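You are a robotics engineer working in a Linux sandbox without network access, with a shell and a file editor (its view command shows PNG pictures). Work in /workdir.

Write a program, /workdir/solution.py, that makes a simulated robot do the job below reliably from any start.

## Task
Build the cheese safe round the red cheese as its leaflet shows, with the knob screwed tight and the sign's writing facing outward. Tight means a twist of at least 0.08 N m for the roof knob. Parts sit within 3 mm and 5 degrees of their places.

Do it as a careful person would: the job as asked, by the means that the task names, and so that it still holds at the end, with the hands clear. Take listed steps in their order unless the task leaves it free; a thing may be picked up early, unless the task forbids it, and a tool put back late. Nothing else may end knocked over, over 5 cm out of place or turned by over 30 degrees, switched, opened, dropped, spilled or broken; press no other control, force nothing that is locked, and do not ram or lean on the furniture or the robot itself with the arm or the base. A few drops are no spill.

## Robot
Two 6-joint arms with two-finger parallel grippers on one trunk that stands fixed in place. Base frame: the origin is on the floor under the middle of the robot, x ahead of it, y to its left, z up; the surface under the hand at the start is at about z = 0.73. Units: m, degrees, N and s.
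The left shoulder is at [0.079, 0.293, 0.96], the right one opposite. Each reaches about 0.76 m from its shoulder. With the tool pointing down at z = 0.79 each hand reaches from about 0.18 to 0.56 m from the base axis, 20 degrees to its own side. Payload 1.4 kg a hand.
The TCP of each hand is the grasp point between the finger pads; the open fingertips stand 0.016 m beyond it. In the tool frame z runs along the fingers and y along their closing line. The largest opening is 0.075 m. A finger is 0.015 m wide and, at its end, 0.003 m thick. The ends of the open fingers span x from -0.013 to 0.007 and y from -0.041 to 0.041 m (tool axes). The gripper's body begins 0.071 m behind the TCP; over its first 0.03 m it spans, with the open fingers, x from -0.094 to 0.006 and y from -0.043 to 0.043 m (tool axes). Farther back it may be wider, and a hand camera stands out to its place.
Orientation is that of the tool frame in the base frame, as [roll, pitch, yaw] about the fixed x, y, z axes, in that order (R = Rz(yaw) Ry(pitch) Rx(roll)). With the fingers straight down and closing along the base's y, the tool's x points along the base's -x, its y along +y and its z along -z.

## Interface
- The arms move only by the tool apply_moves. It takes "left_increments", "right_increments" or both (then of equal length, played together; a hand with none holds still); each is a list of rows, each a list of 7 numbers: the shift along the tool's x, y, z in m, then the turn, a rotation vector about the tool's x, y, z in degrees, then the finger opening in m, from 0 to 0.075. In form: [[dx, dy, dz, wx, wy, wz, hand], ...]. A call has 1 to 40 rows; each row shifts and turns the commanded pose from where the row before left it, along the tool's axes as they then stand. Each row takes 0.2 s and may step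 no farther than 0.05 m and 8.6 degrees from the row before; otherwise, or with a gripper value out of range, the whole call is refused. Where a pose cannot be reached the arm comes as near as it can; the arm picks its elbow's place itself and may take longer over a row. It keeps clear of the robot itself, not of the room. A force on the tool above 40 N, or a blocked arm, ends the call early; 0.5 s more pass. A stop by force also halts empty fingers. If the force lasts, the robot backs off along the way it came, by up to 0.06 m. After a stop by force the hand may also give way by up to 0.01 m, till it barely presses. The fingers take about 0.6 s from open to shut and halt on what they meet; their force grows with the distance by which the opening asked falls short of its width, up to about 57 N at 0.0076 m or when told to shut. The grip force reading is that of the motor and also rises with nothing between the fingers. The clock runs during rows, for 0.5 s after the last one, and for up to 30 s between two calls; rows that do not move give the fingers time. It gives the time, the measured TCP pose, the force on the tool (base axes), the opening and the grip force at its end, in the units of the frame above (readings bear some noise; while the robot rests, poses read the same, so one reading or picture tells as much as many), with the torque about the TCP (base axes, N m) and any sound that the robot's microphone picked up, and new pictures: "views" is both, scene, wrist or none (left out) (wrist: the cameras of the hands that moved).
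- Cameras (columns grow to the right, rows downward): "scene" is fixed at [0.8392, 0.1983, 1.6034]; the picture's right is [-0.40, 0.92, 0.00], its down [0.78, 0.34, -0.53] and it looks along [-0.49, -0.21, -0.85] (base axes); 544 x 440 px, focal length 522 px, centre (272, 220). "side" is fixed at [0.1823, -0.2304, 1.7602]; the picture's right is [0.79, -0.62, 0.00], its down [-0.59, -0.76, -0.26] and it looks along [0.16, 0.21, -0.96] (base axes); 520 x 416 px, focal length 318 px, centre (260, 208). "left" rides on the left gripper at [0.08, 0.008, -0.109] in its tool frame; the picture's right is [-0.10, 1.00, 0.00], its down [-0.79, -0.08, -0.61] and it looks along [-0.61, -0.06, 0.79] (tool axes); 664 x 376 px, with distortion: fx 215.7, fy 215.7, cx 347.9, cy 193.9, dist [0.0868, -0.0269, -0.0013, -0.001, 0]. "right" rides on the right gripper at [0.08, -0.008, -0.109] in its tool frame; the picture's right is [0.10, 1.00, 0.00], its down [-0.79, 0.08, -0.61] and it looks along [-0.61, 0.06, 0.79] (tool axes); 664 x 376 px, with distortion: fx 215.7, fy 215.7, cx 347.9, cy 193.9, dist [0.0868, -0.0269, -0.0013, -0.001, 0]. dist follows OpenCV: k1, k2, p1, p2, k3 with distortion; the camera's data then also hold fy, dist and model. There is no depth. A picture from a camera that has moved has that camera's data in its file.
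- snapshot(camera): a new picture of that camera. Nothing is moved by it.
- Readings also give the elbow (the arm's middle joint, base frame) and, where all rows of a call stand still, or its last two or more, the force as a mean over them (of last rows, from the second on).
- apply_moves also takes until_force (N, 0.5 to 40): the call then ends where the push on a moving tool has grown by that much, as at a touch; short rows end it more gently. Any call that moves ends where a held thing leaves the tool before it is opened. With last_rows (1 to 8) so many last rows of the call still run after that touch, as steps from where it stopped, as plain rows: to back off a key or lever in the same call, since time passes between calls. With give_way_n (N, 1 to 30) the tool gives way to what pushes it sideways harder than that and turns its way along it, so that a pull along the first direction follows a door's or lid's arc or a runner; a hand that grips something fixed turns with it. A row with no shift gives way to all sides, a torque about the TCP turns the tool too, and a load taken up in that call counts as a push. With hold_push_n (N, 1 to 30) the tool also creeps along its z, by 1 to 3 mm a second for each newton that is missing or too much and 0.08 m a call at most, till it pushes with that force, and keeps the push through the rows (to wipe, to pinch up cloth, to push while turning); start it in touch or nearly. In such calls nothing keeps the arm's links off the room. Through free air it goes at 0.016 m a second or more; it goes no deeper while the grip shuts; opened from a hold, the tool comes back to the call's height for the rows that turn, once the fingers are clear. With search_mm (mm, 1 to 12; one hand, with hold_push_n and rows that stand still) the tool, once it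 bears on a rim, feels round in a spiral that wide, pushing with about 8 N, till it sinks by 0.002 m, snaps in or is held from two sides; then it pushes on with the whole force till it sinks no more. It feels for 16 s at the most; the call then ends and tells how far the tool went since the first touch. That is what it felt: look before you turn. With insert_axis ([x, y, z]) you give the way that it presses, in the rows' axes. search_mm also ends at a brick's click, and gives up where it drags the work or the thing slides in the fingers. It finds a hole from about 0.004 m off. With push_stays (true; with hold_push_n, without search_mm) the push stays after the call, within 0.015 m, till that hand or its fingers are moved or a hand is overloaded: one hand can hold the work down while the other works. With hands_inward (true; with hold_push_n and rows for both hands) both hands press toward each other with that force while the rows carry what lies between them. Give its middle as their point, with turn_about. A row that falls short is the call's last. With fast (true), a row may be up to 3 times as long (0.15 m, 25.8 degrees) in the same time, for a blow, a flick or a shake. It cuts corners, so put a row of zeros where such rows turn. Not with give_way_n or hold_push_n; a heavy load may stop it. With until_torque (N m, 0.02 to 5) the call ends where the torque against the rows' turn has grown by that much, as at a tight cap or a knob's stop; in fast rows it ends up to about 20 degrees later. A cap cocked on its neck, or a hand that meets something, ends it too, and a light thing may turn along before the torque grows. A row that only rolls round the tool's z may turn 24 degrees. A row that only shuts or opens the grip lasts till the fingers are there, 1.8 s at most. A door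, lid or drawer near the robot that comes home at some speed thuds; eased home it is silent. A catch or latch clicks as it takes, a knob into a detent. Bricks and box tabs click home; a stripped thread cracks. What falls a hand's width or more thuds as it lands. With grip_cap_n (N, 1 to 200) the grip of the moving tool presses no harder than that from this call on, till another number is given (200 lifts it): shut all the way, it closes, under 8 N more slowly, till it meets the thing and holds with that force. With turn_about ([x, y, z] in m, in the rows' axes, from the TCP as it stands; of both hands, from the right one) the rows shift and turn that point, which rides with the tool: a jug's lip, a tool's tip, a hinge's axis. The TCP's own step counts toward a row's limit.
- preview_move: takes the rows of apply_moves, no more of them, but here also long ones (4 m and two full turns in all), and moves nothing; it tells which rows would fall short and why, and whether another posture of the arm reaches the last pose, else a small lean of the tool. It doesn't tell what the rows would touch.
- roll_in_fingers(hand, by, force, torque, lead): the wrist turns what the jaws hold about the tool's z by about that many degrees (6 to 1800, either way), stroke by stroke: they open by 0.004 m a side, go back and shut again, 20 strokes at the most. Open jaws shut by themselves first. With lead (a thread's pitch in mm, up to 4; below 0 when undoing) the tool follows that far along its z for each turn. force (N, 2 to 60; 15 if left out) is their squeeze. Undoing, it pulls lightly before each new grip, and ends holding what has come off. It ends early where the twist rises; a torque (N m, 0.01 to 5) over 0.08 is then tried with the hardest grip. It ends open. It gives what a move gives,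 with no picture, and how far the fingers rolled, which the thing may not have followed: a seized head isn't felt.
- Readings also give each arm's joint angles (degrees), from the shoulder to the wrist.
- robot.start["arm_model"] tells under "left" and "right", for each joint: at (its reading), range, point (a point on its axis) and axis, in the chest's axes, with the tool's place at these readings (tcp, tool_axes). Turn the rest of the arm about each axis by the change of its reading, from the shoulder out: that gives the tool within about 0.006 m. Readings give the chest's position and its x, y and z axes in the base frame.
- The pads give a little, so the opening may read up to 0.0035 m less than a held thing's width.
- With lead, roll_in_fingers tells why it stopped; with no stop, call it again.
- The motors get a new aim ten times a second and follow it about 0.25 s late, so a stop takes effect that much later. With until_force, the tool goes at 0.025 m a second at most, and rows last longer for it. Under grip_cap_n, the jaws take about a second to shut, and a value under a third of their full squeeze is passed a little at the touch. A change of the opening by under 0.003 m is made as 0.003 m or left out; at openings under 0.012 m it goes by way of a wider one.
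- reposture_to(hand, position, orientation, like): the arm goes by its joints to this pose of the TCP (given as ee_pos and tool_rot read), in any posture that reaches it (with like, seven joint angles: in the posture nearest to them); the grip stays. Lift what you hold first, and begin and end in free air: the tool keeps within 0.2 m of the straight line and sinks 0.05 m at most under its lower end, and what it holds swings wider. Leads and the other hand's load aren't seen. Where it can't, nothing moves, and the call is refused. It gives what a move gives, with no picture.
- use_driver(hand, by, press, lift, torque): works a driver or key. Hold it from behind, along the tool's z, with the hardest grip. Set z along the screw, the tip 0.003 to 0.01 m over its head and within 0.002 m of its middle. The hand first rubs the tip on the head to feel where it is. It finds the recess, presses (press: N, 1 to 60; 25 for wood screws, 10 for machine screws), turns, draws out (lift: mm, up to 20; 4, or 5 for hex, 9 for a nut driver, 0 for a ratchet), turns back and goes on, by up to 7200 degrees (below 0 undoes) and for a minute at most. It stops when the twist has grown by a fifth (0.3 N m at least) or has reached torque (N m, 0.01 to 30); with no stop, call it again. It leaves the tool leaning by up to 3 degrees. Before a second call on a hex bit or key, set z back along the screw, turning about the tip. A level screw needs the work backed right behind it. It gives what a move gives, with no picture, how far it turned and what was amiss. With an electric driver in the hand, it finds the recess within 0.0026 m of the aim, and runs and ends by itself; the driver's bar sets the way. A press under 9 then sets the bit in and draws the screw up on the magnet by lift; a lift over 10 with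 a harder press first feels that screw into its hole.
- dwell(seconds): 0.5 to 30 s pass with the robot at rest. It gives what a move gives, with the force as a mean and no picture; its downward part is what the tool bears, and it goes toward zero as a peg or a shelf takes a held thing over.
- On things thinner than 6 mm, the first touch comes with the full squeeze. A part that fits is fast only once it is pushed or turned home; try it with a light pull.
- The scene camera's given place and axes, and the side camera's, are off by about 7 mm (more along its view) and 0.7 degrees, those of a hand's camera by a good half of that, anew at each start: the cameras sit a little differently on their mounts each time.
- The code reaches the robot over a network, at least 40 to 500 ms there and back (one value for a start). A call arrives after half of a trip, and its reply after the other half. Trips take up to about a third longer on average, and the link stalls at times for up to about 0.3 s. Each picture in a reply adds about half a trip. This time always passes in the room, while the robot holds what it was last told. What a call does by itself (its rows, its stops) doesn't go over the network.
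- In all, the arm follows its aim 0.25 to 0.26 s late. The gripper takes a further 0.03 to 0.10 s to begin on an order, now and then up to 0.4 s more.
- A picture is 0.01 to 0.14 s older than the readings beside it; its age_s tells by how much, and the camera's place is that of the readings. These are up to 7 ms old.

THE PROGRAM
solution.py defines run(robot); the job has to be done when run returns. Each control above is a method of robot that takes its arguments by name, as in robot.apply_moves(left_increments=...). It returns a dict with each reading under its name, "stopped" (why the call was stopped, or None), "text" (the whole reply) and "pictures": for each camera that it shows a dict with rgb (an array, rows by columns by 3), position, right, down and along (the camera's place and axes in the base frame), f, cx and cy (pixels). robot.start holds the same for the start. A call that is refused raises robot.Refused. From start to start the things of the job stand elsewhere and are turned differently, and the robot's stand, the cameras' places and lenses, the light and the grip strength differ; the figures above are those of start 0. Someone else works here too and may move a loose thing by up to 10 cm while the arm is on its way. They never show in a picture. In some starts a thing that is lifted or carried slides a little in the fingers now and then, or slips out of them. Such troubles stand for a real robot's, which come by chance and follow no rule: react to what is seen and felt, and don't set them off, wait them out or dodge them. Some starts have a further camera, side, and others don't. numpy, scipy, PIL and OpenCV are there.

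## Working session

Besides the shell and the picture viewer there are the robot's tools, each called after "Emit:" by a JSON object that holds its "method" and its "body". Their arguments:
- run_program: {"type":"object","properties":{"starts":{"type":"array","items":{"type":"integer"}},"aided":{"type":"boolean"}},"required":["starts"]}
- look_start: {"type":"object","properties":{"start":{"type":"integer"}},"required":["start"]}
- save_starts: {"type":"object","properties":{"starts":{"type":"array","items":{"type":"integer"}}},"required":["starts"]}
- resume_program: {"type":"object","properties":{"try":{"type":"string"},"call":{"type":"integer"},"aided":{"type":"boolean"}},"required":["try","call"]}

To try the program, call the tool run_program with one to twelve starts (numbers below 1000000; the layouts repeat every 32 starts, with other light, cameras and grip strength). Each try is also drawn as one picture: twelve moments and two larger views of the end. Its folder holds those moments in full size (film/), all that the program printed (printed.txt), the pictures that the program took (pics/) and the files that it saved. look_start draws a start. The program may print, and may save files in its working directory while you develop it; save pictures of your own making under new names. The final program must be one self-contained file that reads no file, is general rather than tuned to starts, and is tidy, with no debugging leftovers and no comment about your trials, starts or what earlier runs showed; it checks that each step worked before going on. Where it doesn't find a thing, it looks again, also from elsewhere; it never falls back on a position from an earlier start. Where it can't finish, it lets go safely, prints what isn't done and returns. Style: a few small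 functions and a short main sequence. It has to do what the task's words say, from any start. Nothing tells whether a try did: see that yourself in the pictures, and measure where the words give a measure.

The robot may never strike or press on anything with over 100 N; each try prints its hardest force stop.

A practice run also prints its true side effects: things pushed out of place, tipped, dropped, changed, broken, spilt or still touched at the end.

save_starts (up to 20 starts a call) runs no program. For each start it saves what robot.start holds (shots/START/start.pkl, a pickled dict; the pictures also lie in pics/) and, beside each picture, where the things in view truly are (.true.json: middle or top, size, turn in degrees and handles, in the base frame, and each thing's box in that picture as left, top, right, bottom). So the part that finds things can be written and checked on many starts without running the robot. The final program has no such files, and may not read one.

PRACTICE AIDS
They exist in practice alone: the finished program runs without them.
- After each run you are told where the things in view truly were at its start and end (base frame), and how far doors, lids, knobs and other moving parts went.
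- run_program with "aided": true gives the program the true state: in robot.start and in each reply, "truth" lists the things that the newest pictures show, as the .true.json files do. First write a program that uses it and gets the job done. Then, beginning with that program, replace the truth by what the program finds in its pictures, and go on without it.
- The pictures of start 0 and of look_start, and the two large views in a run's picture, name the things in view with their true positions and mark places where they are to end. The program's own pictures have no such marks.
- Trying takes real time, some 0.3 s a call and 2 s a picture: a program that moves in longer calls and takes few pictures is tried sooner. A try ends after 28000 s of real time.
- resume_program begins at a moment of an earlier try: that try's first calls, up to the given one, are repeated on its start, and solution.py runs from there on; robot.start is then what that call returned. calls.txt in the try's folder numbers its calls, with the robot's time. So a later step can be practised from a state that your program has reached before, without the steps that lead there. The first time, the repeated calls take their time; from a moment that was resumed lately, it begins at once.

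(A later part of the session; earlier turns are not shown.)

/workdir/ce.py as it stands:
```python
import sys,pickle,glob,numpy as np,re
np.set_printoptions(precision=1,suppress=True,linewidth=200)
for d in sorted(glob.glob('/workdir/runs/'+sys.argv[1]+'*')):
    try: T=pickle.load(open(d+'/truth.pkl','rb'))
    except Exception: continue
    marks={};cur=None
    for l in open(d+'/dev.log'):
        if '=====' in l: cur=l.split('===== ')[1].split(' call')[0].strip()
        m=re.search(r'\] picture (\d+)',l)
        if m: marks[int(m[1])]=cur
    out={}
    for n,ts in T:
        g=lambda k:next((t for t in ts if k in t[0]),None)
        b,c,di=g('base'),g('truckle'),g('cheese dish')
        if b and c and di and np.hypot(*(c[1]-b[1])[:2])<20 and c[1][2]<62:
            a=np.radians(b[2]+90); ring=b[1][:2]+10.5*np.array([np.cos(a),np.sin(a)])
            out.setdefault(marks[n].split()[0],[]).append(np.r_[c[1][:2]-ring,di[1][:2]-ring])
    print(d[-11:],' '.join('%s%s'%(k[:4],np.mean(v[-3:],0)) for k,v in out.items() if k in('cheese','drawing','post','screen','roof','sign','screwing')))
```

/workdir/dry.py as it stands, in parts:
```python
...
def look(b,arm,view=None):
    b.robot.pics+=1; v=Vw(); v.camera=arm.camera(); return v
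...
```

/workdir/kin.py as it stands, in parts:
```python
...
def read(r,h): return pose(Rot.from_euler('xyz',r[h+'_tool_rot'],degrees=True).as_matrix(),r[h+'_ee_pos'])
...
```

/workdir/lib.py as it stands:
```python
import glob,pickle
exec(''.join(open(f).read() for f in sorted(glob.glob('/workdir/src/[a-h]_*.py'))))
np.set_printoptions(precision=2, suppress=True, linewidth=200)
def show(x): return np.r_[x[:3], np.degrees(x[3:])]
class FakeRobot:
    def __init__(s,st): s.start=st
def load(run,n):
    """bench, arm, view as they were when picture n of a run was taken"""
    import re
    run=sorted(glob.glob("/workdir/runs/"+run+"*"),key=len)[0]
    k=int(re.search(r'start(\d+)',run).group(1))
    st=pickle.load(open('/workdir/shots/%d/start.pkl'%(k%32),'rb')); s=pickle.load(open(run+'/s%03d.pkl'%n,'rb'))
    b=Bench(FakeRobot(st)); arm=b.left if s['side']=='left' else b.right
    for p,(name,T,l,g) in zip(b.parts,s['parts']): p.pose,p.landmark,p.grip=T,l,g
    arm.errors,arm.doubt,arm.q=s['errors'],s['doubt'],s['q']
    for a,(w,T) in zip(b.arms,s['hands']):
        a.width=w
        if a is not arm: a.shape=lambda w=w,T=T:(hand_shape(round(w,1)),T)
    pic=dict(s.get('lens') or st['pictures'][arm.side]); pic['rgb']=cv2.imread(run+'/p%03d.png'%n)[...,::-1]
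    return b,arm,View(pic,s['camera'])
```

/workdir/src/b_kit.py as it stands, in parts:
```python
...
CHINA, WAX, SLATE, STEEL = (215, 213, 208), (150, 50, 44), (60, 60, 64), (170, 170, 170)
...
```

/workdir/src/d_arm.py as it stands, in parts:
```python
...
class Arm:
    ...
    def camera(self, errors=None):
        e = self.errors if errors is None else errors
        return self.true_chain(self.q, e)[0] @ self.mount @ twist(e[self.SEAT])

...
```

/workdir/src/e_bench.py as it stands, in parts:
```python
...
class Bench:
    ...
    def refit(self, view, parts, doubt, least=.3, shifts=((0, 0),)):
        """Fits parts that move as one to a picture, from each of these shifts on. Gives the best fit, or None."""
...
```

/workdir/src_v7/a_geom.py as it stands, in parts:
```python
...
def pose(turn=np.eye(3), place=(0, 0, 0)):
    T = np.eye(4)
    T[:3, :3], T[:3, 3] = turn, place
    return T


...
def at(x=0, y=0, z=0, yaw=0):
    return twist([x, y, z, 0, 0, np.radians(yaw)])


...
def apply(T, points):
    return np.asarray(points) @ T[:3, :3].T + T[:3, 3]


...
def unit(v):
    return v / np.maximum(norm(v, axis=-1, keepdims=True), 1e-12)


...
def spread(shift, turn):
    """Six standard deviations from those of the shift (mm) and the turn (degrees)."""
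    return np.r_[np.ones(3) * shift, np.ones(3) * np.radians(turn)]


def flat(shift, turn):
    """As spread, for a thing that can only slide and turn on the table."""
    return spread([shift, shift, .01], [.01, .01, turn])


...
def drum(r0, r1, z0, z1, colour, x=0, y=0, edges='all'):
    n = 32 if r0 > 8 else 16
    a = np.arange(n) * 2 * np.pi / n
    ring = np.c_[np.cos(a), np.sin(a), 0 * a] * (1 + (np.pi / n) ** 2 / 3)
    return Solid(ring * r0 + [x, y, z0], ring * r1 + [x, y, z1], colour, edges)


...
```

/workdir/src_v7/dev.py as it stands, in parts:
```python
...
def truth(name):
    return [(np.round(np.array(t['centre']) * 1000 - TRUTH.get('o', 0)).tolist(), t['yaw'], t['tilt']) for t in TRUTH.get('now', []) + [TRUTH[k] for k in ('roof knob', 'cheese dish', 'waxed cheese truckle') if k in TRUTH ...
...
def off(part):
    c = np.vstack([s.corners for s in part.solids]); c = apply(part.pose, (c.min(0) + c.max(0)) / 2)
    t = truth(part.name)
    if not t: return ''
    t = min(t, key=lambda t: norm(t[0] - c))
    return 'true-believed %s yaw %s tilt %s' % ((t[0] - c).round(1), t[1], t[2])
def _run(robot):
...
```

Emit:
{"method": "run_program", "body": {"starts": [63,48,95,80,34,37,55,45], "aided": true}}

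```text
start 63: the program ran to its end; ended at 1746 s after 749 calls; force stops 0; side effects: none; picture: runs/029_start63/film.png
truly, at the start (base frame, m): corner post middle [0.605, 0.235, 0.802], turned -90.0 degrees; corner post middle [0.605, 0.177, 0.802], turned 0.0 degrees; corner post middle [0.605, 0.119, 0.802], turned -90.0 degrees; corner post middle [0.605, 0.061, 0.802], turned -180.0 degrees; fly screen middle [0.365, 0.18, 0.79], turned -90.0 degrees; fly screen middle [0.411, 0.18, 0.79], turned -90.0 degrees; fly screen middle [0.457, 0.18, 0.79], turned -90.0 degrees; fly screen middle [0.503, 0.18, 0.79], turned -90.0 degrees; cheese dish middle [0.392, -0.235, 0.75], turned -102.0 degrees; waxed cheese truckle middle [0.361, -0.346, 0.761], turned 154.0 degrees; cheese safe roof middle [0.565, -0.29, 0.763], turned -90.0 degrees; slate sign middle [0.36, 0.045, 0.765], turned -90.0 degrees; roof knob middle [0.312, -0.131, 0.744], turned -75.0 degrees; cheese safe base middle [0.524, -0.072, 0.754], turned -90.0 degrees; green work board middle [0.49, -0.06, 0.745], turned -90.0 degrees
truly, at the end (base frame, m): corner post middle [0.534, 0.062, 0.808], turned -179.0 degrees; corner post middle [0.41, -0.063, 0.808], turned 0.0 degrees; corner post middle [0.41, 0.061, 0.808], turned -89.0 degrees; corner post middle [0.534, -0.063, 0.808], turned 90.0 degrees; fly screen middle [0.41, 0.0, 0.811], turned -90.0 degrees; fly screen middle [0.472, 0.061, 0.811], turned -1.0 degrees; fly screen middle [0.471, -0.063, 0.811], turned 0.0 degrees; fly screen middle [0.534, -0.001, 0.811], turned -90.0 degrees; cheese dish middle [0.473, -0.002, 0.774], turned -73.0 degrees; waxed cheese truckle middle [0.473, 0.0, 0.789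], turned -150.0 degrees; cheese safe roof middle [0.472, -0.001, 0.871], turned -91.0 degrees; slate sign middle [0.383, -0.002, 0.771], turned -90.0 degrees; roof knob middle [0.472, -0.001, 0.886], turned 33.0 degrees; cheese safe base middle [0.461, -0.001, 0.754], turned -90.0 degrees; green work board middle [0.49, -0.06, 0.745], turned -90.0 degrees
Trouble: the cheese is not seated.
Trouble: the cheese is not seated.

start 48: the program ran to its end; ended at 1552 s after 729 calls; force stops 1, the hardest at 40 N; side effects: none; picture: runs/029_start48/film.png
truly, at the start (base frame, m): corner post middle [0.605, 0.185, 0.802], turned -90.0 degrees; corner post middle [0.605, 0.127, 0.802], turned 0.0 degrees; corner post middle [0.605, 0.069, 0.802], turned -90.0 degrees; corner post middle [0.605, 0.011, 0.802], turned -180.0 degrees; fly screen middle [0.365, 0.13, 0.79], turned -90.0 degrees; fly screen middle [0.411, 0.13, 0.79], turned -90.0 degrees; fly screen middle [0.457, 0.13, 0.79], turned -90.0 degrees; fly screen middle [0.503, 0.13, 0.79], turned -90.0 degrees; cheese dish middle [0.39, -0.275, 0.75], turned -90.0 degrees; waxed cheese truckle middle [0.45, -0.47, 0.751], turned -62.0 degrees; cheese safe roof middle [0.565, -0.34, 0.763], turned -90.0 degrees; slate sign middle [0.36, -0.005, 0.765], turned -90.0 degrees; roof knob middle [0.314, -0.038, 0.745], turned -130.0 degrees; cheese safe base middle [0.525, -0.122, 0.754], turned -90.0 degrees; green work board middle [0.49, -0.11, 0.745], turned -90.0 degrees
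truly, at the end (base frame, m): corner post middle [0.534, 0.011, 0.808], turned 179.0 degrees; corner post middle [0.408, -0.111, 0.808], turned -1.0 degrees; corner post middle [0.41, 0.013, 0.808], turned -91.0 degrees; corner post middle [0.532, -0.113, 0.808], turned 89.0 degrees; fly screen middle [0.409, -0.048, 0.811], turned -91.0 degrees; fly screen middle [0.473, 0.012, 0.811], turned -1.0 degrees; fly screen middle [0.471, -0.112, 0.811], turned -1.0 degrees; fly screen middle [0.533, -0.052, 0.811], turned -91.0 degrees; cheese dish middle [0.472, -0.051, 0.774], turned -96.0 degrees; waxed cheese truckle middle [0.47, -0.051, 0.789], turned -67.0 degrees; cheese safe roof middle [0.472, -0.05, 0.871], turned -91.0 degrees; slate sign middle [0.382, -0.049, 0.771], turned -91.0 degrees; roof knob middle [0.472, -0.05, 0.886], turned 16.0 degrees; cheese safe base middle [0.461, -0.05, 0.754], turned -91.0 degrees; green work board middle [0.49, -0.11, 0.745], turned -90.0 degrees
Trouble: the cheese is not where it was.
Trouble: the cheese is not seated.
Trouble: stopped in row 17 (left hand): the force on the tool passed its limit at 40 N (the readings are from after the stop); the commanded pose is now the measured one.

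start 95: the program ran to its end; ended at 1773 s after 793 calls; force stops 0; side effects: none; picture: runs/029_start95/film.png
truly, at the start (base frame, m): corner post middle [0.605, 0.235, 0.802], turned -90.0 degrees; corner post middle [0.605, 0.177, 0.802], turned 0.0 degrees; corner post middle [0.605, 0.119, 0.802], turned -90.0 degrees; corner post middle [0.605, 0.061, 0.802], turned -180.0 degrees; fly screen middle [0.365, 0.18, 0.79], turned -90.0 degrees; fly screen middle [0.411, 0.18, 0.79], turned -90.0 degrees; fly screen middle [0.457, 0.18, 0.79], turned -90.0 degrees; fly screen middle [0.503, 0.18, 0.79], turned -90.0 degrees; cheese dish middle [0.392, -0.235, 0.75], turned -102.0 degrees; waxed cheese truckle middle [0.361, -0.346, 0.761], turned 154.0 degrees; cheese safe roof middle [0.565, -0.29, 0.763], turned -90.0 degrees; slate sign middle [0.36, 0.045, 0.765], turned -90.0 degrees; roof knob middle [0.312, -0.131, 0.744], turned -75.0 degrees; cheese safe base middle [0.525, -0.072, 0.754], turned -90.0 degrees; green work board middle [0.49, -0.06, 0.745], turned -90.0 degrees
truly, at the end (base frame, m): corner post middle [0.537, 0.058, 0.808], turned 180.0 degrees; corner post middle [0.411, -0.064, 0.808], turned -1.0 degrees; corner post middle [0.413, 0.06, 0.808], turned -91.0 degrees; corner post middle [0.535, -0.066, 0.808], turned 90.0 degrees; fly screen middle [0.412, -0.001, 0.811], turned -91.0 degrees; fly screen middle [0.476, 0.059, 0.811], turned -2.0 degrees; fly screen middle [0.472, -0.065, 0.811], turned -2.0 degrees; fly screen middle [0.536, -0.004, 0.811], turned -92.0 degrees; cheese dish middle [0.474, -0.005, 0.774], turned -91.0 degrees; waxed cheese truckle middle [0.473, -0.006, 0.789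], turned 131.0 degrees; cheese safe roof middle [0.474, -0.003, 0.871], turned -91.0 degrees; slate sign middle [0.385, -0.003, 0.771], turned -91.0 degrees; roof knob middle [0.474, -0.003, 0.886], turned 32.0 degrees; cheese safe base middle [0.463, -0.003, 0.754], turned -91.0 degrees; green work board middle [0.49, -0.06, 0.745], turned -90.0 degrees
Trouble: the dish slipped from the fingers.
Trouble: the cheese is not seated.

start 80: the program ran to its end; ended at 597 s after 281 calls; force stops 0; side effects: none; picture: runs/029_start80/film.png
truly, at the start (base frame, m): corner post middle [0.605, 0.185, 0.802], turned -90.0 degrees; corner post middle [0.605, 0.127, 0.802], turned 0.0 degrees; corner post middle [0.605, 0.069, 0.802], turned -90.0 degrees; corner post middle [0.605, 0.011, 0.802], turned -180.0 degrees; fly screen middle [0.365, 0.13, 0.79], turned -90.0 degrees; fly screen middle [0.411, 0.13, 0.79], turned -90.0 degrees; fly screen middle [0.457, 0.13, 0.79], turned -90.0 degrees; fly screen middle [0.503, 0.13, 0.79], turned -90.0 degrees; cheese dish middle [0.39, -0.275, 0.75], turned -90.0 degrees; waxed cheese truckle middle [0.45, -0.47, 0.751], turned -62.0 degrees; cheese safe roof middle [0.565, -0.34, 0.763], turned -90.0 degrees; slate sign middle [0.36, -0.005, 0.765], turned -90.0 degrees; roof knob middle [0.314, -0.038, 0.745], turned -130.0 degrees; green work board middle [0.49, -0.11, 0.745], turned -90.0 degrees; cheese safe base middle [0.525, -0.122, 0.754], turned -90.0 degrees
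truly, at the end (base frame, m): corner post middle [0.605, 0.185, 0.802], turned -90.0 degrees; corner post middle [0.605, 0.127, 0.802], turned 0.0 degrees; corner post middle [0.605, 0.069, 0.802], turned -90.0 degrees; corner post middle [0.605, 0.011, 0.802], turned 180.0 degrees; fly screen middle [0.36, 0.131, 0.79], turned -90.0 degrees; fly screen middle [0.411, 0.13, 0.79], turned -90.0 degrees; fly screen middle [0.457, 0.13, 0.79], turned -90.0 degrees; fly screen middle [0.503, 0.13, 0.79], turned -90.0 degrees; cheese dish middle [0.536, -0.123, 0.774], turned -86.0 degrees; waxed cheese truckle middle [0.45, -0.47, 0.751], turned -62.0 degrees; cheese safe roof middle [0.565, -0.34, 0.763], turned -90.0 degrees; slate sign middle [0.36, -0.005, 0.765], turned -90.0 degrees; roof knob middle [0.314, -0.038, 0.745], turned -130.0 degrees; cheese safe base middle [0.524, -0.122, 0.754], turned -90.0 degrees; green work board middle [0.49, -0.11, 0.745], turned -90.0 degrees
Trouble: the dish is not where it was.
Trouble: the base is not found.
Trouble: the base is not found.
Trouble: the base is not found.
Trouble: the base is not found.
Trouble: the base is not found.
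Trouble: the base is not found.
Trouble: the base is not found.
Trouble: the base is not found.

start 34: the program ran to its end; ended at 1276 s after 666 calls; force stops 0; side effects: none; picture: runs/029_start34/film.png
truly, at the start (base frame, m): corner post middle [0.605, 0.285, 0.802], turned -90.0 degrees; corner post middle [0.605, 0.227, 0.802], turned 0.0 degrees; corner post middle [0.605, 0.169, 0.802], turned -90.0 degrees; corner post middle [0.605, 0.111, 0.802], turned -180.0 degrees; fly screen middle [0.365, 0.23, 0.79], turned -90.0 degrees; fly screen middle [0.411, 0.23, 0.79], turned -90.0 degrees; fly screen middle [0.457, 0.23, 0.79], turned -90.0 degrees; fly screen middle [0.503, 0.23, 0.79], turned -90.0 degrees; cheese dish middle [0.376, -0.184, 0.75], turned 175.0 degrees; waxed cheese truckle middle [0.356, -0.362, 0.756], turned 85.0 degrees; cheese safe roof middle [0.565, -0.24, 0.763], turned -90.0 degrees; slate sign middle [0.36, 0.095, 0.765], turned -90.0 degrees; roof knob middle [0.318, 0.129, 0.745], turned 168.0 degrees; cheese safe base middle [0.525, -0.022, 0.754], turned -90.0 degrees; green work board middle [0.49, -0.01, 0.745], turned -90.0 degrees
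truly, at the end (base frame, m): corner post middle [0.534, 0.112, 0.808], turned -180.0 degrees; corner post middle [0.409, -0.012, 0.808], turned 0.0 degrees; corner post middle [0.41, 0.112, 0.808], turned -90.0 degrees; corner post middle [0.533, -0.012, 0.808], turned 90.0 degrees; fly screen middle [0.409, 0.051, 0.811], turned -91.0 degrees; fly screen middle [0.472, 0.112, 0.811], turned -1.0 degrees; fly screen middle [0.47, -0.012, 0.811], turned -1.0 degrees; fly screen middle [0.533, 0.049, 0.811], turned -91.0 degrees; cheese dish middle [0.47, 0.048, 0.774], turned 178.0 degrees; waxed cheese truckle middle [0.472, 0.048, 0.789], turned 151.0 degrees; cheese safe roof middle [0.471, 0.05, 0.871], turned -91.0 degrees; slate sign middle [0.382, 0.05, 0.771], turned -90.0 degrees; roof knob middle [0.471, 0.05, 0.886], turned 19.0 degrees; cheese safe base middle [0.461, 0.05, 0.754], turned -90.0 degrees; green work board middle [0.49, -0.01, 0.745], turned -90.0 degrees
Trouble: the cheese is not seated.
Trouble: the post is not where it was.
Trouble: the post is not where it was.
Trouble: the roof slipped from the fingers.

start 37: the program ran to its end; ended at 1548 s after 735 calls; force stops 1, the hardest at 40 N; side effects: none; picture: runs/029_start37/film.png
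truly, at the start (base frame, m): corner post middle [0.605, 0.335, 0.802], turned -90.0 degrees; corner post middle [0.605, 0.277, 0.802], turned 0.0 degrees; corner post middle [0.605, 0.219, 0.802], turned -90.0 degrees; corner post middle [0.605, 0.161, 0.802], turned 180.0 degrees; fly screen middle [0.365, 0.28, 0.79], turned -90.0 degrees; fly screen middle [0.411, 0.28, 0.79], turned -90.0 degrees; fly screen middle [0.457, 0.28, 0.79], turned -90.0 degrees; fly screen middle [0.503, 0.28, 0.79], turned -90.0 degrees; cheese dish middle [0.401, -0.114, 0.75], turned 77.0 degrees; waxed cheese truckle middle [0.365, -0.32, 0.751], turned -85.0 degrees; cheese safe roof middle [0.565, -0.19, 0.763], turned -90.0 degrees; slate sign middle [0.36, 0.145, 0.765], turned -90.0 degrees; roof knob middle [0.358, -0.018, 0.755], turned -23.0 degrees; cheese safe base middle [0.524, 0.028, 0.754], turned -90.0 degrees; green work board middle [0.49, 0.04, 0.745], turned -90.0 degrees
truly, at the end (base frame, m): corner post middle [0.534, 0.162, 0.808], turned -180.0 degrees; corner post middle [0.409, 0.038, 0.808], turned 0.0 degrees; corner post middle [0.41, 0.163, 0.808], turned -90.0 degrees; corner post middle [0.533, 0.038, 0.808], turned 90.0 degrees; fly screen middle [0.41, 0.101, 0.811], turned -91.0 degrees; fly screen middle [0.473, 0.162, 0.811], turned -1.0 degrees; fly screen middle [0.471, 0.038, 0.811], turned -1.0 degrees; fly screen middle [0.534, 0.1, 0.811], turned -91.0 degrees; cheese dish middle [0.471, 0.099, 0.774], turned 81.0 degrees; waxed cheese truckle middle [0.47, 0.1, 0.789], turned -87.0 degrees; cheese safe roof middle [0.471, 0.1, 0.871], turned -91.0 degrees; slate sign middle [0.382, 0.101, 0.771], turned -90.0 degrees; roof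 knob middle [0.471, 0.1, 0.886], turned -23.0 degrees; cheese safe base middle [0.461, 0.1, 0.754], turned -90.0 degrees; green work board middle [0.49, 0.04, 0.745], turned -90.0 degrees; cheese safe leaflet middle [0.773, -0.014, 0.863], turned -90.0 degrees
Trouble: the cheese is not seated.
Trouble: the post is not where it was.
Trouble: the post is not where it was.

start 55: the program ran to its end; ended at 1673 s after 741 calls; force stops 0; side effects: none; picture: runs/029_start55/film.png
truly, at the start (base frame, m): corner post middle [0.555, 0.235, 0.802], turned -90.0 degrees; corner post middle [0.555, 0.177, 0.802], turned 0.0 degrees; corner post middle [0.555, 0.119, 0.802], turned -90.0 degrees; corner post middle [0.555, 0.061, 0.802], turned -180.0 degrees; fly screen middle [0.315, 0.18, 0.79], turned -90.0 degrees; fly screen middle [0.361, 0.18, 0.79], turned -90.0 degrees; fly screen middle [0.407, 0.18, 0.79], turned -90.0 degrees; fly screen middle [0.453, 0.18, 0.79], turned -90.0 degrees; cheese dish middle [0.326, -0.17, 0.75], turned -173.0 degrees; waxed cheese truckle middle [0.277, -0.402, 0.758], turned 17.0 degrees; cheese safe roof middle [0.515, -0.29, 0.763], turned -90.0 degrees; slate sign middle [0.31, 0.045, 0.765], turned -90.0 degrees; roof knob middle [0.31, -0.052, 0.755], turned 101.0 degrees; cheese safe base middle [0.475, -0.072, 0.754], turned -90.0 degrees; green work board middle [0.44, -0.06, 0.745], turned -90.0 degrees; cheese safe leaflet middle [0.724, -0.002, 0.863], turned -91.0 degrees
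truly, at the end (base frame, m): corner post middle [0.508, 0.034, 0.808], turned -179.0 degrees; corner post middle [0.385, -0.09, 0.808], turned 0.0 degrees; corner post middle [0.384, 0.034, 0.808], turned -89.0 degrees; corner post middle [0.509, -0.09, 0.808], turned 91.0 degrees; fly screen middle [0.385, -0.028, 0.811], turned -90.0 degrees; fly screen middle [0.447, 0.034, 0.811], turned 0.0 degrees; fly screen middle [0.446, -0.09, 0.811], turned 0.0 degrees; fly screen middle [0.509, -0.029, 0.811], turned -90.0 degrees; cheese dish middle [0.448, -0.028, 0.774], turned -171.0 degrees; waxed cheese truckle middle [0.448, -0.029, 0.789], turned 10.0 degrees; cheese safe roof middle [0.447, -0.028, 0.871], turned -90.0 degrees; slate sign middle [0.358, -0.029, 0.771], turned -89.0 degrees; roof knob middle [0.447, -0.028, 0.886], turned 103.0 degrees; cheese safe base middle [0.436, -0.028, 0.754], turned -90.0 degrees; green work board middle [0.44, -0.06, 0.745], turned -90.0 degrees; cheese safe leaflet middle [0.724, -0.002, 0.863], turned -91.0 degrees
Trouble: the cheese is not seated.
Trouble: the right arm cannot reach.
Trouble: the fingers missed the cheese.
Trouble: no way to hold the cheese.
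Trouble: no way to hold the cheese.

start 45: the program ran to its end; ended at 1460 s after 666 calls; force stops 0; side effects: none; picture: runs/029_start45/film.png
truly, at the start (base frame, m): corner post middle [0.555, 0.235, 0.802], turned -90.0 degrees; corner post middle [0.555, 0.177, 0.802], turned 0.0 degrees; corner post middle [0.555, 0.119, 0.802], turned -90.0 degrees; corner post middle [0.555, 0.061, 0.802], turned -180.0 degrees; fly screen middle [0.315, 0.18, 0.79], turned -90.0 degrees; fly screen middle [0.361, 0.18, 0.79], turned -90.0 degrees; fly screen middle [0.407, 0.18, 0.79], turned -90.0 degrees; fly screen middle [0.453, 0.18, 0.79], turned -90.0 degrees; cheese dish middle [0.34, -0.225, 0.75], turned -90.0 degrees; waxed cheese truckle middle [0.284, -0.405, 0.757], turned 2.0 degrees; cheese safe roof middle [0.515, -0.29, 0.763], turned -90.0 degrees; slate sign middle [0.31, 0.045, 0.765], turned -90.0 degrees; roof knob middle [0.263, 0.067, 0.745], turned -80.0 degrees; cheese safe base middle [0.474, -0.072, 0.754], turned -90.0 degrees; green work board middle [0.44, -0.06, 0.745], turned -90.0 degrees
truly, at the end (base frame, m): corner post middle [0.508, 0.034, 0.808], turned -179.0 degrees; corner post middle [0.384, -0.09, 0.808], turned 1.0 degrees; corner post middle [0.384, 0.034, 0.808], turned -89.0 degrees; corner post middle [0.508, -0.09, 0.808], turned 91.0 degrees; fly screen middle [0.384, -0.028, 0.811], turned -90.0 degrees; fly screen middle [0.446, 0.034, 0.811], turned 0.0 degrees; fly screen middle [0.446, -0.09, 0.811], turned 0.0 degrees; fly screen middle [0.508, -0.029, 0.811], turned -90.0 degrees; cheese dish middle [0.447, -0.029, 0.774], turned -92.0 degrees; waxed cheese truckle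 middle [0.446, -0.029, 0.789], turned 0.0 degrees; cheese safe roof middle [0.446, -0.028, 0.871], turned -91.0 degrees; slate sign middle [0.358, -0.03, 0.771], turned -89.0 degrees; roof knob middle [0.446, -0.028, 0.886], turned -52.0 degrees; cheese safe base middle [0.436, -0.028, 0.754], turned -89.0 degrees; green work board middle [0.44, -0.06, 0.745], turned -90.0 degrees
```

```bash
cd /workdir; for s in 63 48 95 34 37 55 45; do echo "-- $s"; ./sm.sh 029_start$s | sed 's/ tb\[[^]]*\]t[0-9]*//g; s/ s0\.[0-9]([^)]*)/ ./g; s/^\(screwing@[0-9]*\).*\(.\{36\}\)$/\1 \2/' | tr '\n' '|' | cut -c1-1100; echo; done; python3 ce.py 029 | cut -c1-130
```

```text
-- 63
looking round@0|dish@12 -1 .|making room@40 1|drawing the base near@66|cheese@77 1 1 0 . !!@113 the cheese is not seated; 1 . !!@146 the cheese is not seated; 1 .|post 1@179 R0.1 15 -0 .|post 2@216 R0.9 0 .|post 3@249 R1.0 -0 .|post 4@282 R-0.0 15 -0 .|screen 1@318 R-0.8 97 -1 s1.0(-0.0 0.0 0.0)|screen 2@355 R-0.4 -2 .|screen 3@389 R1.0 95 95 95 -1 .|screen 4@434 F109:-6.8 R0.2 -1 .|roof@468 -0 .|knob@495 7 7 -0 .|screwing@534 3 5 9 2 6 15 26 k12.1 17 50 k11.9 19|sign@716 R0.2 -1 .|clear@747|end real 1660 s cpu 209@749|

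-- 48
looking round@0|dish@13 -1 .|making room@42|drawing the base near@42|cheese@56 !!@63 the cheese is not where it was; 0 . !!@96 the cheese is not seated; 1 .|post 1@129 R-1.0 -1 .|post 2@162 R0.2 -0 .|post 3@193 !!@194 stopped in row 17 (left hand): the force on the tool; R8.0 -1 .|post 4@237 R2.1 14 14 14 14 14 R1.6 14 14 -1 .|screen 1@314 R-1.3 95 95 96 93 -3 .|screen 2@363 R0.1 94 94 94 94 -2 .|screen 3@413 R0.7 -2 .|screen 4@445 R-0.2 -2 .|roof@480 -0 .|knob@508 -0 .|screwing@534 9 2 5 7 k11.9 8 8 10 4 9 29 k11.6 43|sign@695 R0.4 -0 .|clear@727|end real 1518 s cpu 204@729|

-- 95
looking round@0|dish@12 !!@25 the dish slipped from the fingers; -1 .|making room@61 2 1|drawing the base near@91|cheese@103 2 1 . !!@135 the cheese is not seated; 2 0 .|post 1@172 R0.1 15 -0 .|post 2@209 R0.4 -0 .|post 3@239 F70:-3.0 F71:3.5 R1.2 -0 .|post 4@273 R0.4 -0 .|screen 1@303 R0.0 94 94 94 96 -1 .|screen 2@353 R0.1 -2 .|screen 3@387 R0.5 -2 .|screen 4@421 R0.1 97 97 97 97 97 F108:-4.2 R-0.1 94 95 94 94 94 R0.0 94 95 95 95 95 R0.1 -1 s1.0(0.5 0. 0.0)|roof@537 F119:-5.2 -0 .|knob@564 -0 .|screwing@593 9 1 k13. 6 12 8 5 0 7 10 22 k12.0 42|sign@759 R-0.4 -1 .|clear@791|end real 1694 s cpu 210@793|

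-- 34
looking round@0|dish@14 -1 .|making room@41|drawing the base near@41|cheese@55 1 . !!@82 the cheese is not seated; 0 .|post 1@115 R0.2 -0 .|post 2@149 !!@151 the post is not where it was; !!@164 the post is not where it was; R1.0 14 -0 .|post 3@210 R0.3 -0 .|post 4@242 R0.3 -0 .|screen 1@273 R-0.4 96 -1 .|screen 2@312 R-0.2 96 -2 .|screen 3@350 R0.4 -1 .|screen 4@383 R-0.4 -1 s1.0(0.3 -0.0 -0.0)|roof@416 !!@427 the roof slipped from the fingers; -1 .|knob@460 F120:-7.4 F121:6.0 -1 .|screwing@489  8 6 8 10 8 7 6 7 11 8 6 40 k11.4 34|sign@632 R1.0 -0 .|clear@664|end real 1294 s cpu 207@666|

-- 37
looking round@0|dish@12 -1 .|making room@40 0|drawing the base near@69|cheese@83 1 0 . !!@114 the cheese is not seated; 2 2 0 .|post 1@155 R-0.0 -1 .|post 2@187 R1.9 15 15 15 15 15 R2.0 14 14 15 14 -1 .|post 3@271 !!@273 the post is not where it was; !!@286 the post is not where it was; R1.0 -1 .|post 4@327 R0.9 -1 .|screen 1@358 R0.9 95 -2 .|screen 2@396 R0.5 -2 .|screen 3@429 R0.7 -2 .|screen 4@463 R0.3 -1 .|roof@498 -0 .|knob@525 -1 .|screwing@554 .5 9 8 7 8 4 8 2 8 8 8 6 38 k12.4 24|sign@703 R1.0 -1 .|clear@733|end real 1525 s cpu 215@735|

-- 55
looking round@0|dish@12 -1 .|making room@40|drawing the base near@40|cheese@54 1 . !!@82 the cheese is not seated; !!@94 the right arm cannot reach; !!@113 the fingers missed the cheese; !!@121 no way to hold the cheese; !!@129 no way to hold the cheese; 1 .|post 1@163 R0.2 -0 .|post 2@196 R0.7 -1 .|post 3@227 F69:-5.0 F70:3.7 R-4.1 9 F72:4.3 R0.6 -0 .|post 4@273 F78:-2.9 R4.8 0 .|screen 1@306 F85:-6.9 R-0.1 -2 .|screen 2@340 R-0.5 -2 .|screen 3@374 R0.1 -2 .|screen 4@406 F107:-3.2 R0.3 -1 s1.0(0.5 0. -0.1)|roof@441 -0 .|knob@468 6 -1 .|screwing@502  7 8 13 9 7 k12.0 8 8 14 40 k11.6 28|sign@660 R0.3 -0 R-0.2 -0 .|clear@739|end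 real 1611 s cpu 222@741|

-- 45
looking round@0|dish@15 0 .|making room@43|drawing the base near@43|cheese@57 0 .|post 1@85 R-0.3 15 15 15 -0 .|post 2@134 F43:-3.7 R0.0 -0 .|post 3@164 R0.2 -0 .|post 4@195 R-0.1 -0 .|screen 1@226 R-0.8 -1 .|screen 2@261 R-0.3 -2 .|screen 3@295 R0.1 94 95 96 -1 .|screen 4@341 R0.2 -1 .|roof@376 -0 .|knob@404 -0 .|screwing@437 1 8 10 11 6 k12.7 8 12 9 47 k12.0 35|sign@597 R0.1 -0 R-0.2 0 .|clear@664|end real 1417 s cpu 176@666|

029_start34 chee[ 1.2 -2.7  0.8 -1.3] post[ 1.5 -2.  -0.5 -2. ] scre[ 1.2 -2.  -0.8 -2. ] roof[ 0.5 -2.  -1.5 -2. ] scre[ 0.5 -2. 
029_start37 chee[-1.5 -0.7  0.2 -1. ] post[-1.5  0.  -0.5 -1. ] scre[-1.5  0.  -0.5 -1. ] roof[-1.5  0.  -0.5 -1. ] scre[-1.5  0. 
029_start45 chee[ 0.5 -1.2  1.5 -1.2] post[ 0.5 -1.2  1.5 -1.2] scre[ 0.5 -1.2  1.5 -1.2] roof[ 0.5 -1.2  1.5 -1.2] scre[ 0.5 -1.2
029_start48 chee[-0.2 -0.2  1.5 -0.8] post[-0.5 -0.8  1.5 -0.8] scre[-0.5 -0.8  1.5 -0.8] roof[-0.8 -0.8  1.2 -0.8] scre[-0.8 -0.8
029_start55 chee[3.2 3.  0.8 0. ] post[ 1.5 -1.   1.5  0. ] scre[ 1.5 -1.   1.5  0. ] roof[ 1.5 -1.   1.5  0. ] scre[ 1.5 -1.   1.
029_start63 chee[ 2.2 -0.5  0.5 -0.2] post[ 1.5  0.8  1.5 -1.2] scre[ 1.5  0.8  1.5 -1.2] roof[ 1.5  0.8  1.5 -1.2] scre[ 1.5  0.9
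029_start80 
029_start95 chee[-0.5 -2.8  0.2 -1.8] post[-0.5 -2.8 -0.5 -1.8] scre[-0.5 -2.8  0.5 -1.8] roof[-0.5 -2.8  0.5 -1.8] scre[-0.5 -2.8
```

```bash
cd /workdir; sed -n '/===== drawing/,$p' runs/029_start80/dev.log | sed 's/  */ /g' | cut -c1-170 | head -50
```

```text
[59] ===== drawing the base near call 59 real 114
[59] drag [-57.74 69.47 0. ]
[59] travel right spare 0.0 19 False
[60] right 19 rows tool [ -40.31 -225.22 157.59] lag [ 0.16 0.2 -2.46] F [2.7 0.6 0.8] w 24.9 t 108.2
[61] right 3 rows tool [ -40.89 -225.7 156.71] lag [-0.44 -0.3 -3.36] F [ 1. 0.6 -0.3] w 0.0 t 109.6
[61] grip base left [-65. 65. 43.] lean 15 head -45 -45 merit 35
[61] travel left spare 0.0 13 False
[62] left 13 rows tool [-64.86 62.42 70.91] lag [ 0.24 -1.68 5.61] F [ 7. -6.7 0.1] w 0.0 t 113.6
[63] left 1 rows tool [-65.95 63.82 65.01] lag [-0.75 -0.34 3.6 ] F [ 1.2 -1.6 0.6] w 0.0 t 114.5
[64] left 9 rows tool [-66.52 65.2 61.61] lag [-1.3 1.06 0.02] F [-10.2 9.2 -0.4] w 0.0 t 117.0
[65] picture 25 left
[65] fit 25 look m 0.76 n 715 s 3.2 [-2.02 0.78 4.01 0.15 0.03 -0.18]
[66] left 9 rows tool [-64.11 62.68 61.55] lag [-0.05 -0.25 0.35] F [ 3.5 -2.6 -0.2] w 0.0 t 120.0
[67] left 6 rows tool [-66.13 63.58 52.86] lag [-0.89 -0.41 9.37] F [ 6.5 -6.4 4.1] w 0.0 t 121.9
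[68] left 37 rows tool [-170.53 179.03 26.24] lag [ 1.44 -5.73 -0.5 ] F [ 5.4 -5.6 -1.7] w 0.0 t 130.0
[68] moved [-105.96 114.97 -17.69]
[69] left 5 rows tool [-168.16 176.85 42.57] lag [ 2.97 -2.23 -0.81] F [ 2.4 -2.3 -0.6] w 0.0 t 131.6
[70] left 6 rows tool [-172.65 180.28 70.01] lag [-1.44 1.32 -3.61] F [-1.2 0.1 -1.7] w 0.0 t 133.4
[70] travel left spare 0.0 6 False
[71] left 6 rows tool [-107.59 143.86 151.55] lag [-1.25 -0.21 1.61] F [-6.3 3.2 -1.6] w 0.0 t 135.4
[72] picture 26 left
[72] fit 26 look m 0.82 n 847 s 1.7 [ 1.45 -0.78 -0.62 -0.15 -0. -0.35]
[73] picture 27 right
[73] fit 27 look m 0.78 n 508 s 0.5 [ 0.38 -0.03 -0.37 -0.01 0.07 -0.02]
[73] travel right spare 0.0 8 False
[74] right 8 rows tool [-189.43 -259.11 207.5 ] lag [ 0.81 0.85 -2.63] F [-3.2 0.7 -2.3] w 74.6 t 142.5
[75] picture 28 right
[75] fit 28 look m 0.75 n 436 s 0.8 [ 0.46 -0.07 -0.63 0.04 -0.14 -0.06]
[75] travel left spare 0.0 7 False
[76] left 7 rows tool [-189.34 130.57 208.19] lag [ 0.51 0.6 -1.99] F [ 5. -3.3 1.5] w 74.6 t 146.3
[77] picture 29 left
[77] fit 29 look m 0.68 n 652 s 2.0 [ 0.11 -0.38 -2.05 -0.04 -0.47 -0.05]
[77] travel left spare 0.0 11 False
[78] left 11 rows tool [-147.43 336.41 160.09] lag [-1.08 -2.35 -0.79] F [ 4.8 -1. 0.7] w 74.6 t 151.6
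[79] left 3 rows tool [-146.9 337.12 159.73] lag [-0.58 -1.55 -0.99] F [ 0.8 -1.4 0.1] w 0.0 t 153.2
[79] travel right spare 0.0 7 False
[80] right 7 rows tool [-191.16 -58.95 211.22] lag [-1.13 1.12 1.21] F [-2.9 -1.5 -1.5] w 74.6 t 155.4
[81] picture 30 right
[81] fit 30 look m 0.69 n 588 s 0.8 [ 0.96 -0.47 0.04 -0.01 0.01 -0.01]
[81] travel left spare 0.0 17 False
[82] left 17 rows tool [-30.18 175.95 215.62] lag [ 29.85 -14.2 9.7 ] F [-10.8 7.1 -7.1] w 74.8 t 161.9
[83] picture 31 left
[83] fit 31 look m 0.18 n 790 s 2.3 [-2.73 -1.56 -0.26 0.37 -0.08 -0.42]
[83] fit 31 look m 0.21 n 741 s 2.1 [ 3.42 -5.55 0.35 0.98 -0. -0.82]
[83] travel right spare 0.0 10 False
[84] right 10 rows tool [ -59.41 -328.24 211.25] lag [0.48 1.11 1.45] F [-3.9 1.8 -1.9] w 74.6 t 166.5
[85] picture 32 right
[85] fit 32 look m 0.81 n 239 s 0.8 [-0.01 0.49 -0.77 0.07 0.11 -0.11]
[85] travel left spare 0.0 11 False
[86] left 11 rows tool [-168.06 297.81 211.97] lag [ 1.94 -2.25 1.98] F [ 4.5 -2.6 1.7] w 74.8 t 170.4
```

```bash
cd /workdir; for r in 63 48 95 34 37 55 45; do echo $r; sed -n '/===== drawing/,/===== post 1/p' runs/029_start$r/dev.log | grep "dish at\|sink\|settled" | sed 's/  */ /g; s/\(\.[0-9]\)[0-9]*/\1/g; s/true-believed/tb/; s/ yaw.*//' | cut -c1-135; done
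```

```text
63
[77] dish at [ 0.5 -0.2] tb [-0.4 0.3 0.2]
[101] sink [-1.1 0.5 -0.2 0.2 -0.3 -0.1] level -7 tb [ 0.2 -1.4 0.3]
[105] sink [-1.8 0.3 -0.3 0.0 0.0 0.0] level -7 tb [ 0.3 -2.1 0.3]
[109] sink [-0.3 0.2 1.0 0.2 -0.1 0.0] level -7 tb [ 0.5 -1.9 -0. ]
[113] settled cheese 0.9 [ 0.8 -2.4 -0.1 -0.0 0.1 0.0] tb [0. 0.4 0.1]
[142] sink [ 0.6 0.0 2.0 0.5 -0.6 -0. ] level -7 tb [-0.5 -0.3 1. ]
[146] settled cheese 0.9 [ 1.7 -1.1 -0.0 -0.0 -0.2 -0.0] tb [ 0.3 -0.2 0.1]
[175] sink [ 0.0 0.8 0.0 0.3 -0.2 -0.2] level -7 tb [ 0.1 -0. 0.9]
[179] settled cheese 0.9 [ 0.7 0.6 0.0 0.0 -0.0 0.0] tb [ 0.3 0.1 -0. ]
48
[56] dish at [ 0.3 -0.7] tb [ 0.7 -0.2 0.3]
[92] sink [ 0.0 0.4 0.6 0.1 -0.3 -0.2 ] level -7 tb [-0. 0.2 0.3]
[96] settled cheese 0.8 [-1.3 1.9 -0.0 0.1 0.2 -0.1] tb [ 1.1 -1.4 0.1]
[125] sink [-0.7 -0.8 -0.3 0.0 -0.1 -0.0] level -7 tb [0. 0.2 0.3]
[129] settled cheese 0.9 [-0.5 -1.9 -0.0 -0.2 0.0 0.1] tb [-0.2 1.2 0. ]
95
[103] dish at [ 0.2 -1.6] tb [-0.4 -0.1 0.5]
[127] sink [ 0.8 1.4 -0.6 0.4 -0.5 0.2] level -7 tb [ 0.1 -1.4 0.6]
[131] sink [-0.7 0.0 -0.3 0.2 -0.2 0.1 ] level -7 tb [-0. -1.6 0.4]
[135] settled cheese 0.7 [-0.5 -3.1 -0.1 -0.1 0.1 -0.0] tb [-0.7 1. 0.1]
[164] sink [ 1.8 0.6 -0.2 0.5 -0.4 0.0] level -7 tb [-1.7 0.4 0.2]
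[168] sink [ 0.5 0.5 -0.2 0.3 -0.5 0.1] level -7 tb [ 0.2 -1.3 0.2]
[172] settled cheese 0.7 [-0.4 -2.1 -0.1 -0.6 0.4 0.0] tb [-0.6 -0.1 0.2]
34
[55] dish at [ 1.2 -0.5] tb [-0.2 0.3 0.2]
[78] sink [ 0.9 0.4 -1.0 0.2 -0.2 -0.1] level -7 tb [-0.6 -0. 1. ]
[82] settled cheese 0.8 [-0.0 -2.3 -0.0 -0.1 0.0 -0.0] tb [-0.7 1.3 0.1]
[111] sink [ 0.1 -0.2 -0.3 0.3 -0.3 -0.2] level -7 tb [ 0.4 -0.9 0.4]
[115] settled cheese 0.8 [ 0.3 -1.5 -0.2 -0.3 0.1 0.0] tb [0.1 0.2 0.3]
37
[83] dish at [ 0.3 -0.5] tb [ 0.4 -0. 0.6]
[106] sink [-0.8 -0.8 -0.4 0.1 -0.3 -0.0] level -7 tb [-0.6 -0.4 0.5]
[110] sink [-0.3 -0.8 -0.8 0.0 -0.3 -0.0] level -7 tb [-1.3 0.2 0.9]
[114] settled cheese 0.8 [-2.0 -0.9 -0.1 0.2 0.3 0.1] tb [0.2 0.8 0.1]
[143] sink [ 1.4 1.7 -0.9 0.2 -0.3 -0.0] level -7 tb [-0.9 0. 0.9]
[147] sink [ 1.7 1.9 -0.6 0.1 -0.3 0.0] level -7 tb [-0.7 0.4 0.7]
[151] sink [ 0.7 0.8 -0.5 0.3 -0.2 -0.1] level -7 tb [-1.4 0.9 0.6]
[155] settled cheese 0.8 [-2.0 0.0 -0.1 0.1 0.3 0.0] tb [0.3 0.7 0.2]
55
[54] dish at [ 0.0 -0.5] tb [0. 0.4 0.5]
[78] sink [ 0.9 0.0 -0.4 0.1 -0.3 0.0] level -7 tb [-1.6 0.9 1.4]
[82] settled cheese 0.8 [-1.4 2.4 -0.1 0.2 0.3 0.1] tb [ 1.6 -1.4 0.1]
[159] sink [ 1.1 0.0 -0.3 0.3 -0.3 -0.0] level -7 tb [ 0.5 -0.2 0.3]
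[163] settled cheese 0.8 [ 0.9 -1.0 -0.0 -0.3 0.4 0.0] tb [0.5 0.7 0.1]
45
[57] dish at [ 0.9 -1.1] tb [ 0. -0. 0.4]
[81] sink [ 0.1 0.3 -0.6 0.1 -0.3 -0.0] level -7 tb [-0.5 0.4 1.7]
[85] settled cheese 0.8 [-0.7 0.3 -0.0 0.0 0.0 0.0] tb [ 0.2 -0.6 0. ]
```

```bash
cd /workdir; export OMP_NUM_THREADS=1; python3 pv.py 029_start80 29 31 33 35; sed -n '/^\[86\]/,/^\[100\]/p' runs/029_start80/dev.log | grep "rows\|fit" | sed 's/  */ /g' | cut -c1-150
```

```text
[86] left 11 rows tool [-168.06 297.81 211.97] lag [ 1.94 -2.25 1.98] F [ 4.5 -2.6 1.7] w 74.8 t 170.4
[87] fit 33 look m 0.20 n 737 s 2.3 [ 0.65 -1.47 -2.21 0.49 -0.21 0.29]
[87] fit 33 look m 0.33 n 751 s 3.9 [13.66 -3.19 0.05 0.48 0.11 1.16]
[88] right 8 rows tool [ -40.33 -102.18 210.43] lag [-0.21 -2.39 0.35] F [-8.5 -1.6 -3.2] w 74.6 t 175.1
[89] fit 34 look m 0.79 n 540 s 0.8 [ 0.1 -0.51 0.66 -0.03 -0.06 -0.06]
[90] right 11 rows tool [-167.84 -399.75 209.01] lag [ 2.23 0.3 -0.78] F [ 4.3 -2.6 1.7] w 74.6 t 179.7
[91] fit 35 look m 0.68 n 220 s 0.4 [ 0.03 0.21 -0.02 -0.11 0.01 -0.09]
[91] fit 35 look m 0.68 n 220 s 0.2 [ 0.11 0.11 -0.04 -0.13 0. -0.09]
[92] left 3 rows tool [-168.86 288.27 210.05] lag [-0.16 -1.45 -0.92] F [ 1. -1.9 -0.1] w 74.8 t 182.1
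[93] left 6 rows tool [-171.26 289.82 254.04] lag [-0.82 0.18 -0.69] F [-5.5 2.2 -3. ] w 74.8 t 184.0
[94] left 9 rows tool [-170.41 290.38 254.7 ] lag [-0.05 0.19 0.11] F [-0.3 -0.8 0.9] w 74.8 t 186.4
[95] right 3 rows tool [-169.07 -400.22 208.24] lag [ 1.33 -0.1 -1.28] F [ 2. -1. 1.4] w 74.6 t 187.7
[96] right 6 rows tool [-169.39 -400.23 254.7 ] lag [-0.39 0.06 1.43] F [-2.9 1.2 -1.7] w 74.6 t 189.6
[97] right 9 rows tool [-169.75 -400.81 253.03] lag [-0.82 -0.55 -0.32] F [ 2. -1. 1.] w 74.6 t 192.0
[98] fit 36 look m 0.74 n 682 s 4.4 [-5.51 0.51 -0.34 -0.24 -0.27 -0.76]
[99] fit 37 look m 0.79 n 221 s 0.5 [ 0.29 0.04 0.09 0.05 -0.12 -0.06]
[100] right 6 rows tool [-188.14 -260.52 210.67] lag [ 1.7 -0.54 0.6 ] F [ 4.4 -1.9 1.5] w 74.6 t 197.5
```

```bash
cd /workdir; export OMP_NUM_THREADS=1; cat > t33.py <<'E'
from lib import *
import lib,re
lib.log=lambda *a:None
S=[]
for d in sorted(glob.glob('runs/02[6-9]*')):
    L=open(d+'/dev.log').read().split('\n')
    try: TR=dict(pickle.load(open(d+'/truth.pkl','rb')))
    except Exception: continue
    for i,l in enumerate(L):
        if 'settled cheese' in l and 'refit:cheese' in L[i-1]:
            n=int(L[i-1].split()[2]); t={x[0]:x for x in TR[n]}
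            if 'waxed cheese truckle' not in t or 'cheese safe base' not in t: continue
            b,arm,view=load(d[5:],n); b.safe=[b.base,b.dish]
            b.look(arm,view); b.refit(view,b.safe,flat(1,.5))
            rel=t['waxed cheese truckle'][1]-t['cheese safe base'][1]-b.base.pose[:3,:3]@[10.5,0,0]
            S.append((d[5:],n,b,view,rel[:2]))
print(len(S))
def cheese(rt=23,zt=42,zs=36.5,r=28): return [drum(r, r, 6, zs, WAX, edges='outline'), drum(23, r, 0, 6, WAX, edges='none'),drum(r, rt, zs, zt, WAX, edges='top')]
def test(name,solids,sz,tl=1.5):
    E=[]
    for run,n,b,view,rel in S:
        b.cheese.solids=solids; b.cheese.pose=b.base.pose@at(z=38)
        fit=b.refit(view,[b.cheese],spread([1.5,1.5,sz],tl),0)
        m=apply(b.cheese.pose,[0,0,21])-b.base.pose[:3,3]
        e=m[:2]-rel; w=unit((b.cheese.pose[:3,3]-view.camera[:3,3])[:2])
        E.append((e@w,e[1]*w[0]-e[0]*w[1],m[2]-59,fit.match))
    E=np.array(E); print(name,'mean',E.mean(0),'sd',E.std(0)[:3],'max',norm(E[:,:2],axis=1).max().round(1)); return E
if __name__=='__main__':
  test('now',cheese(),.3); test('free',cheese(),3); test('notilt',cheese(),.3,.1)
  for k in (dict(zt=41),dict(rt=22),dict(rt=21),dict(rt=24),dict(zs=35),dict(zs=35,zt=41),dict(r=27.5),dict(r=27.5,zs=35.5,rt=22)):
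    test(str(k),cheese(**k),.3,.1)
E
python3 t33.py
```

```text
41
now mean [-0.89 -0.05 -0.08  0.84] sd [1.08 0.47 0.06] max 3.0
free mean [-0.11 -0.07 -1.05  0.84] sd [1.02 0.51 0.86] max 2.0
notilt mean [-0.89 -0.06 -0.09  0.84] sd [1.07 0.48 0.07] max 3.0
{'zt': 41} mean [-0.48 -0.05 -0.05  0.83] sd [1.47 0.48 0.05] max 3.2
{'rt': 22} mean [-0.61 -0.05 -0.06  0.83] sd [1.37 0.48 0.05] max 3.2
{'rt': 21} mean [-0.36 -0.02 -0.04  0.83] sd [1.5  0.47 0.05] max 3.2
{'rt': 24} mean [-1.14 -0.02 -0.11  0.46] sd [1.06 0.58 0.1 ] max 3.0
{'zs': 35} mean [-0.1  -0.01 -0.04  0.47] sd [0.91 0.63 0.09] max 1.9
{'zs': 35, 'zt': 41} mean [ 0.05 -0.02  0.02  0.83] sd [1.06 0.51 0.08] max 2.1
{'r': 27.5} mean [-0.85  0.02 -0.02  0.82] sd [0.96 0.54 0.08] max 2.6
{'r': 27.5, 'zs': 35.5, 'rt': 22} mean [-0.15  0.1   0.02  0.79] sd [1.07 0.61 0.07] max 2.2
```

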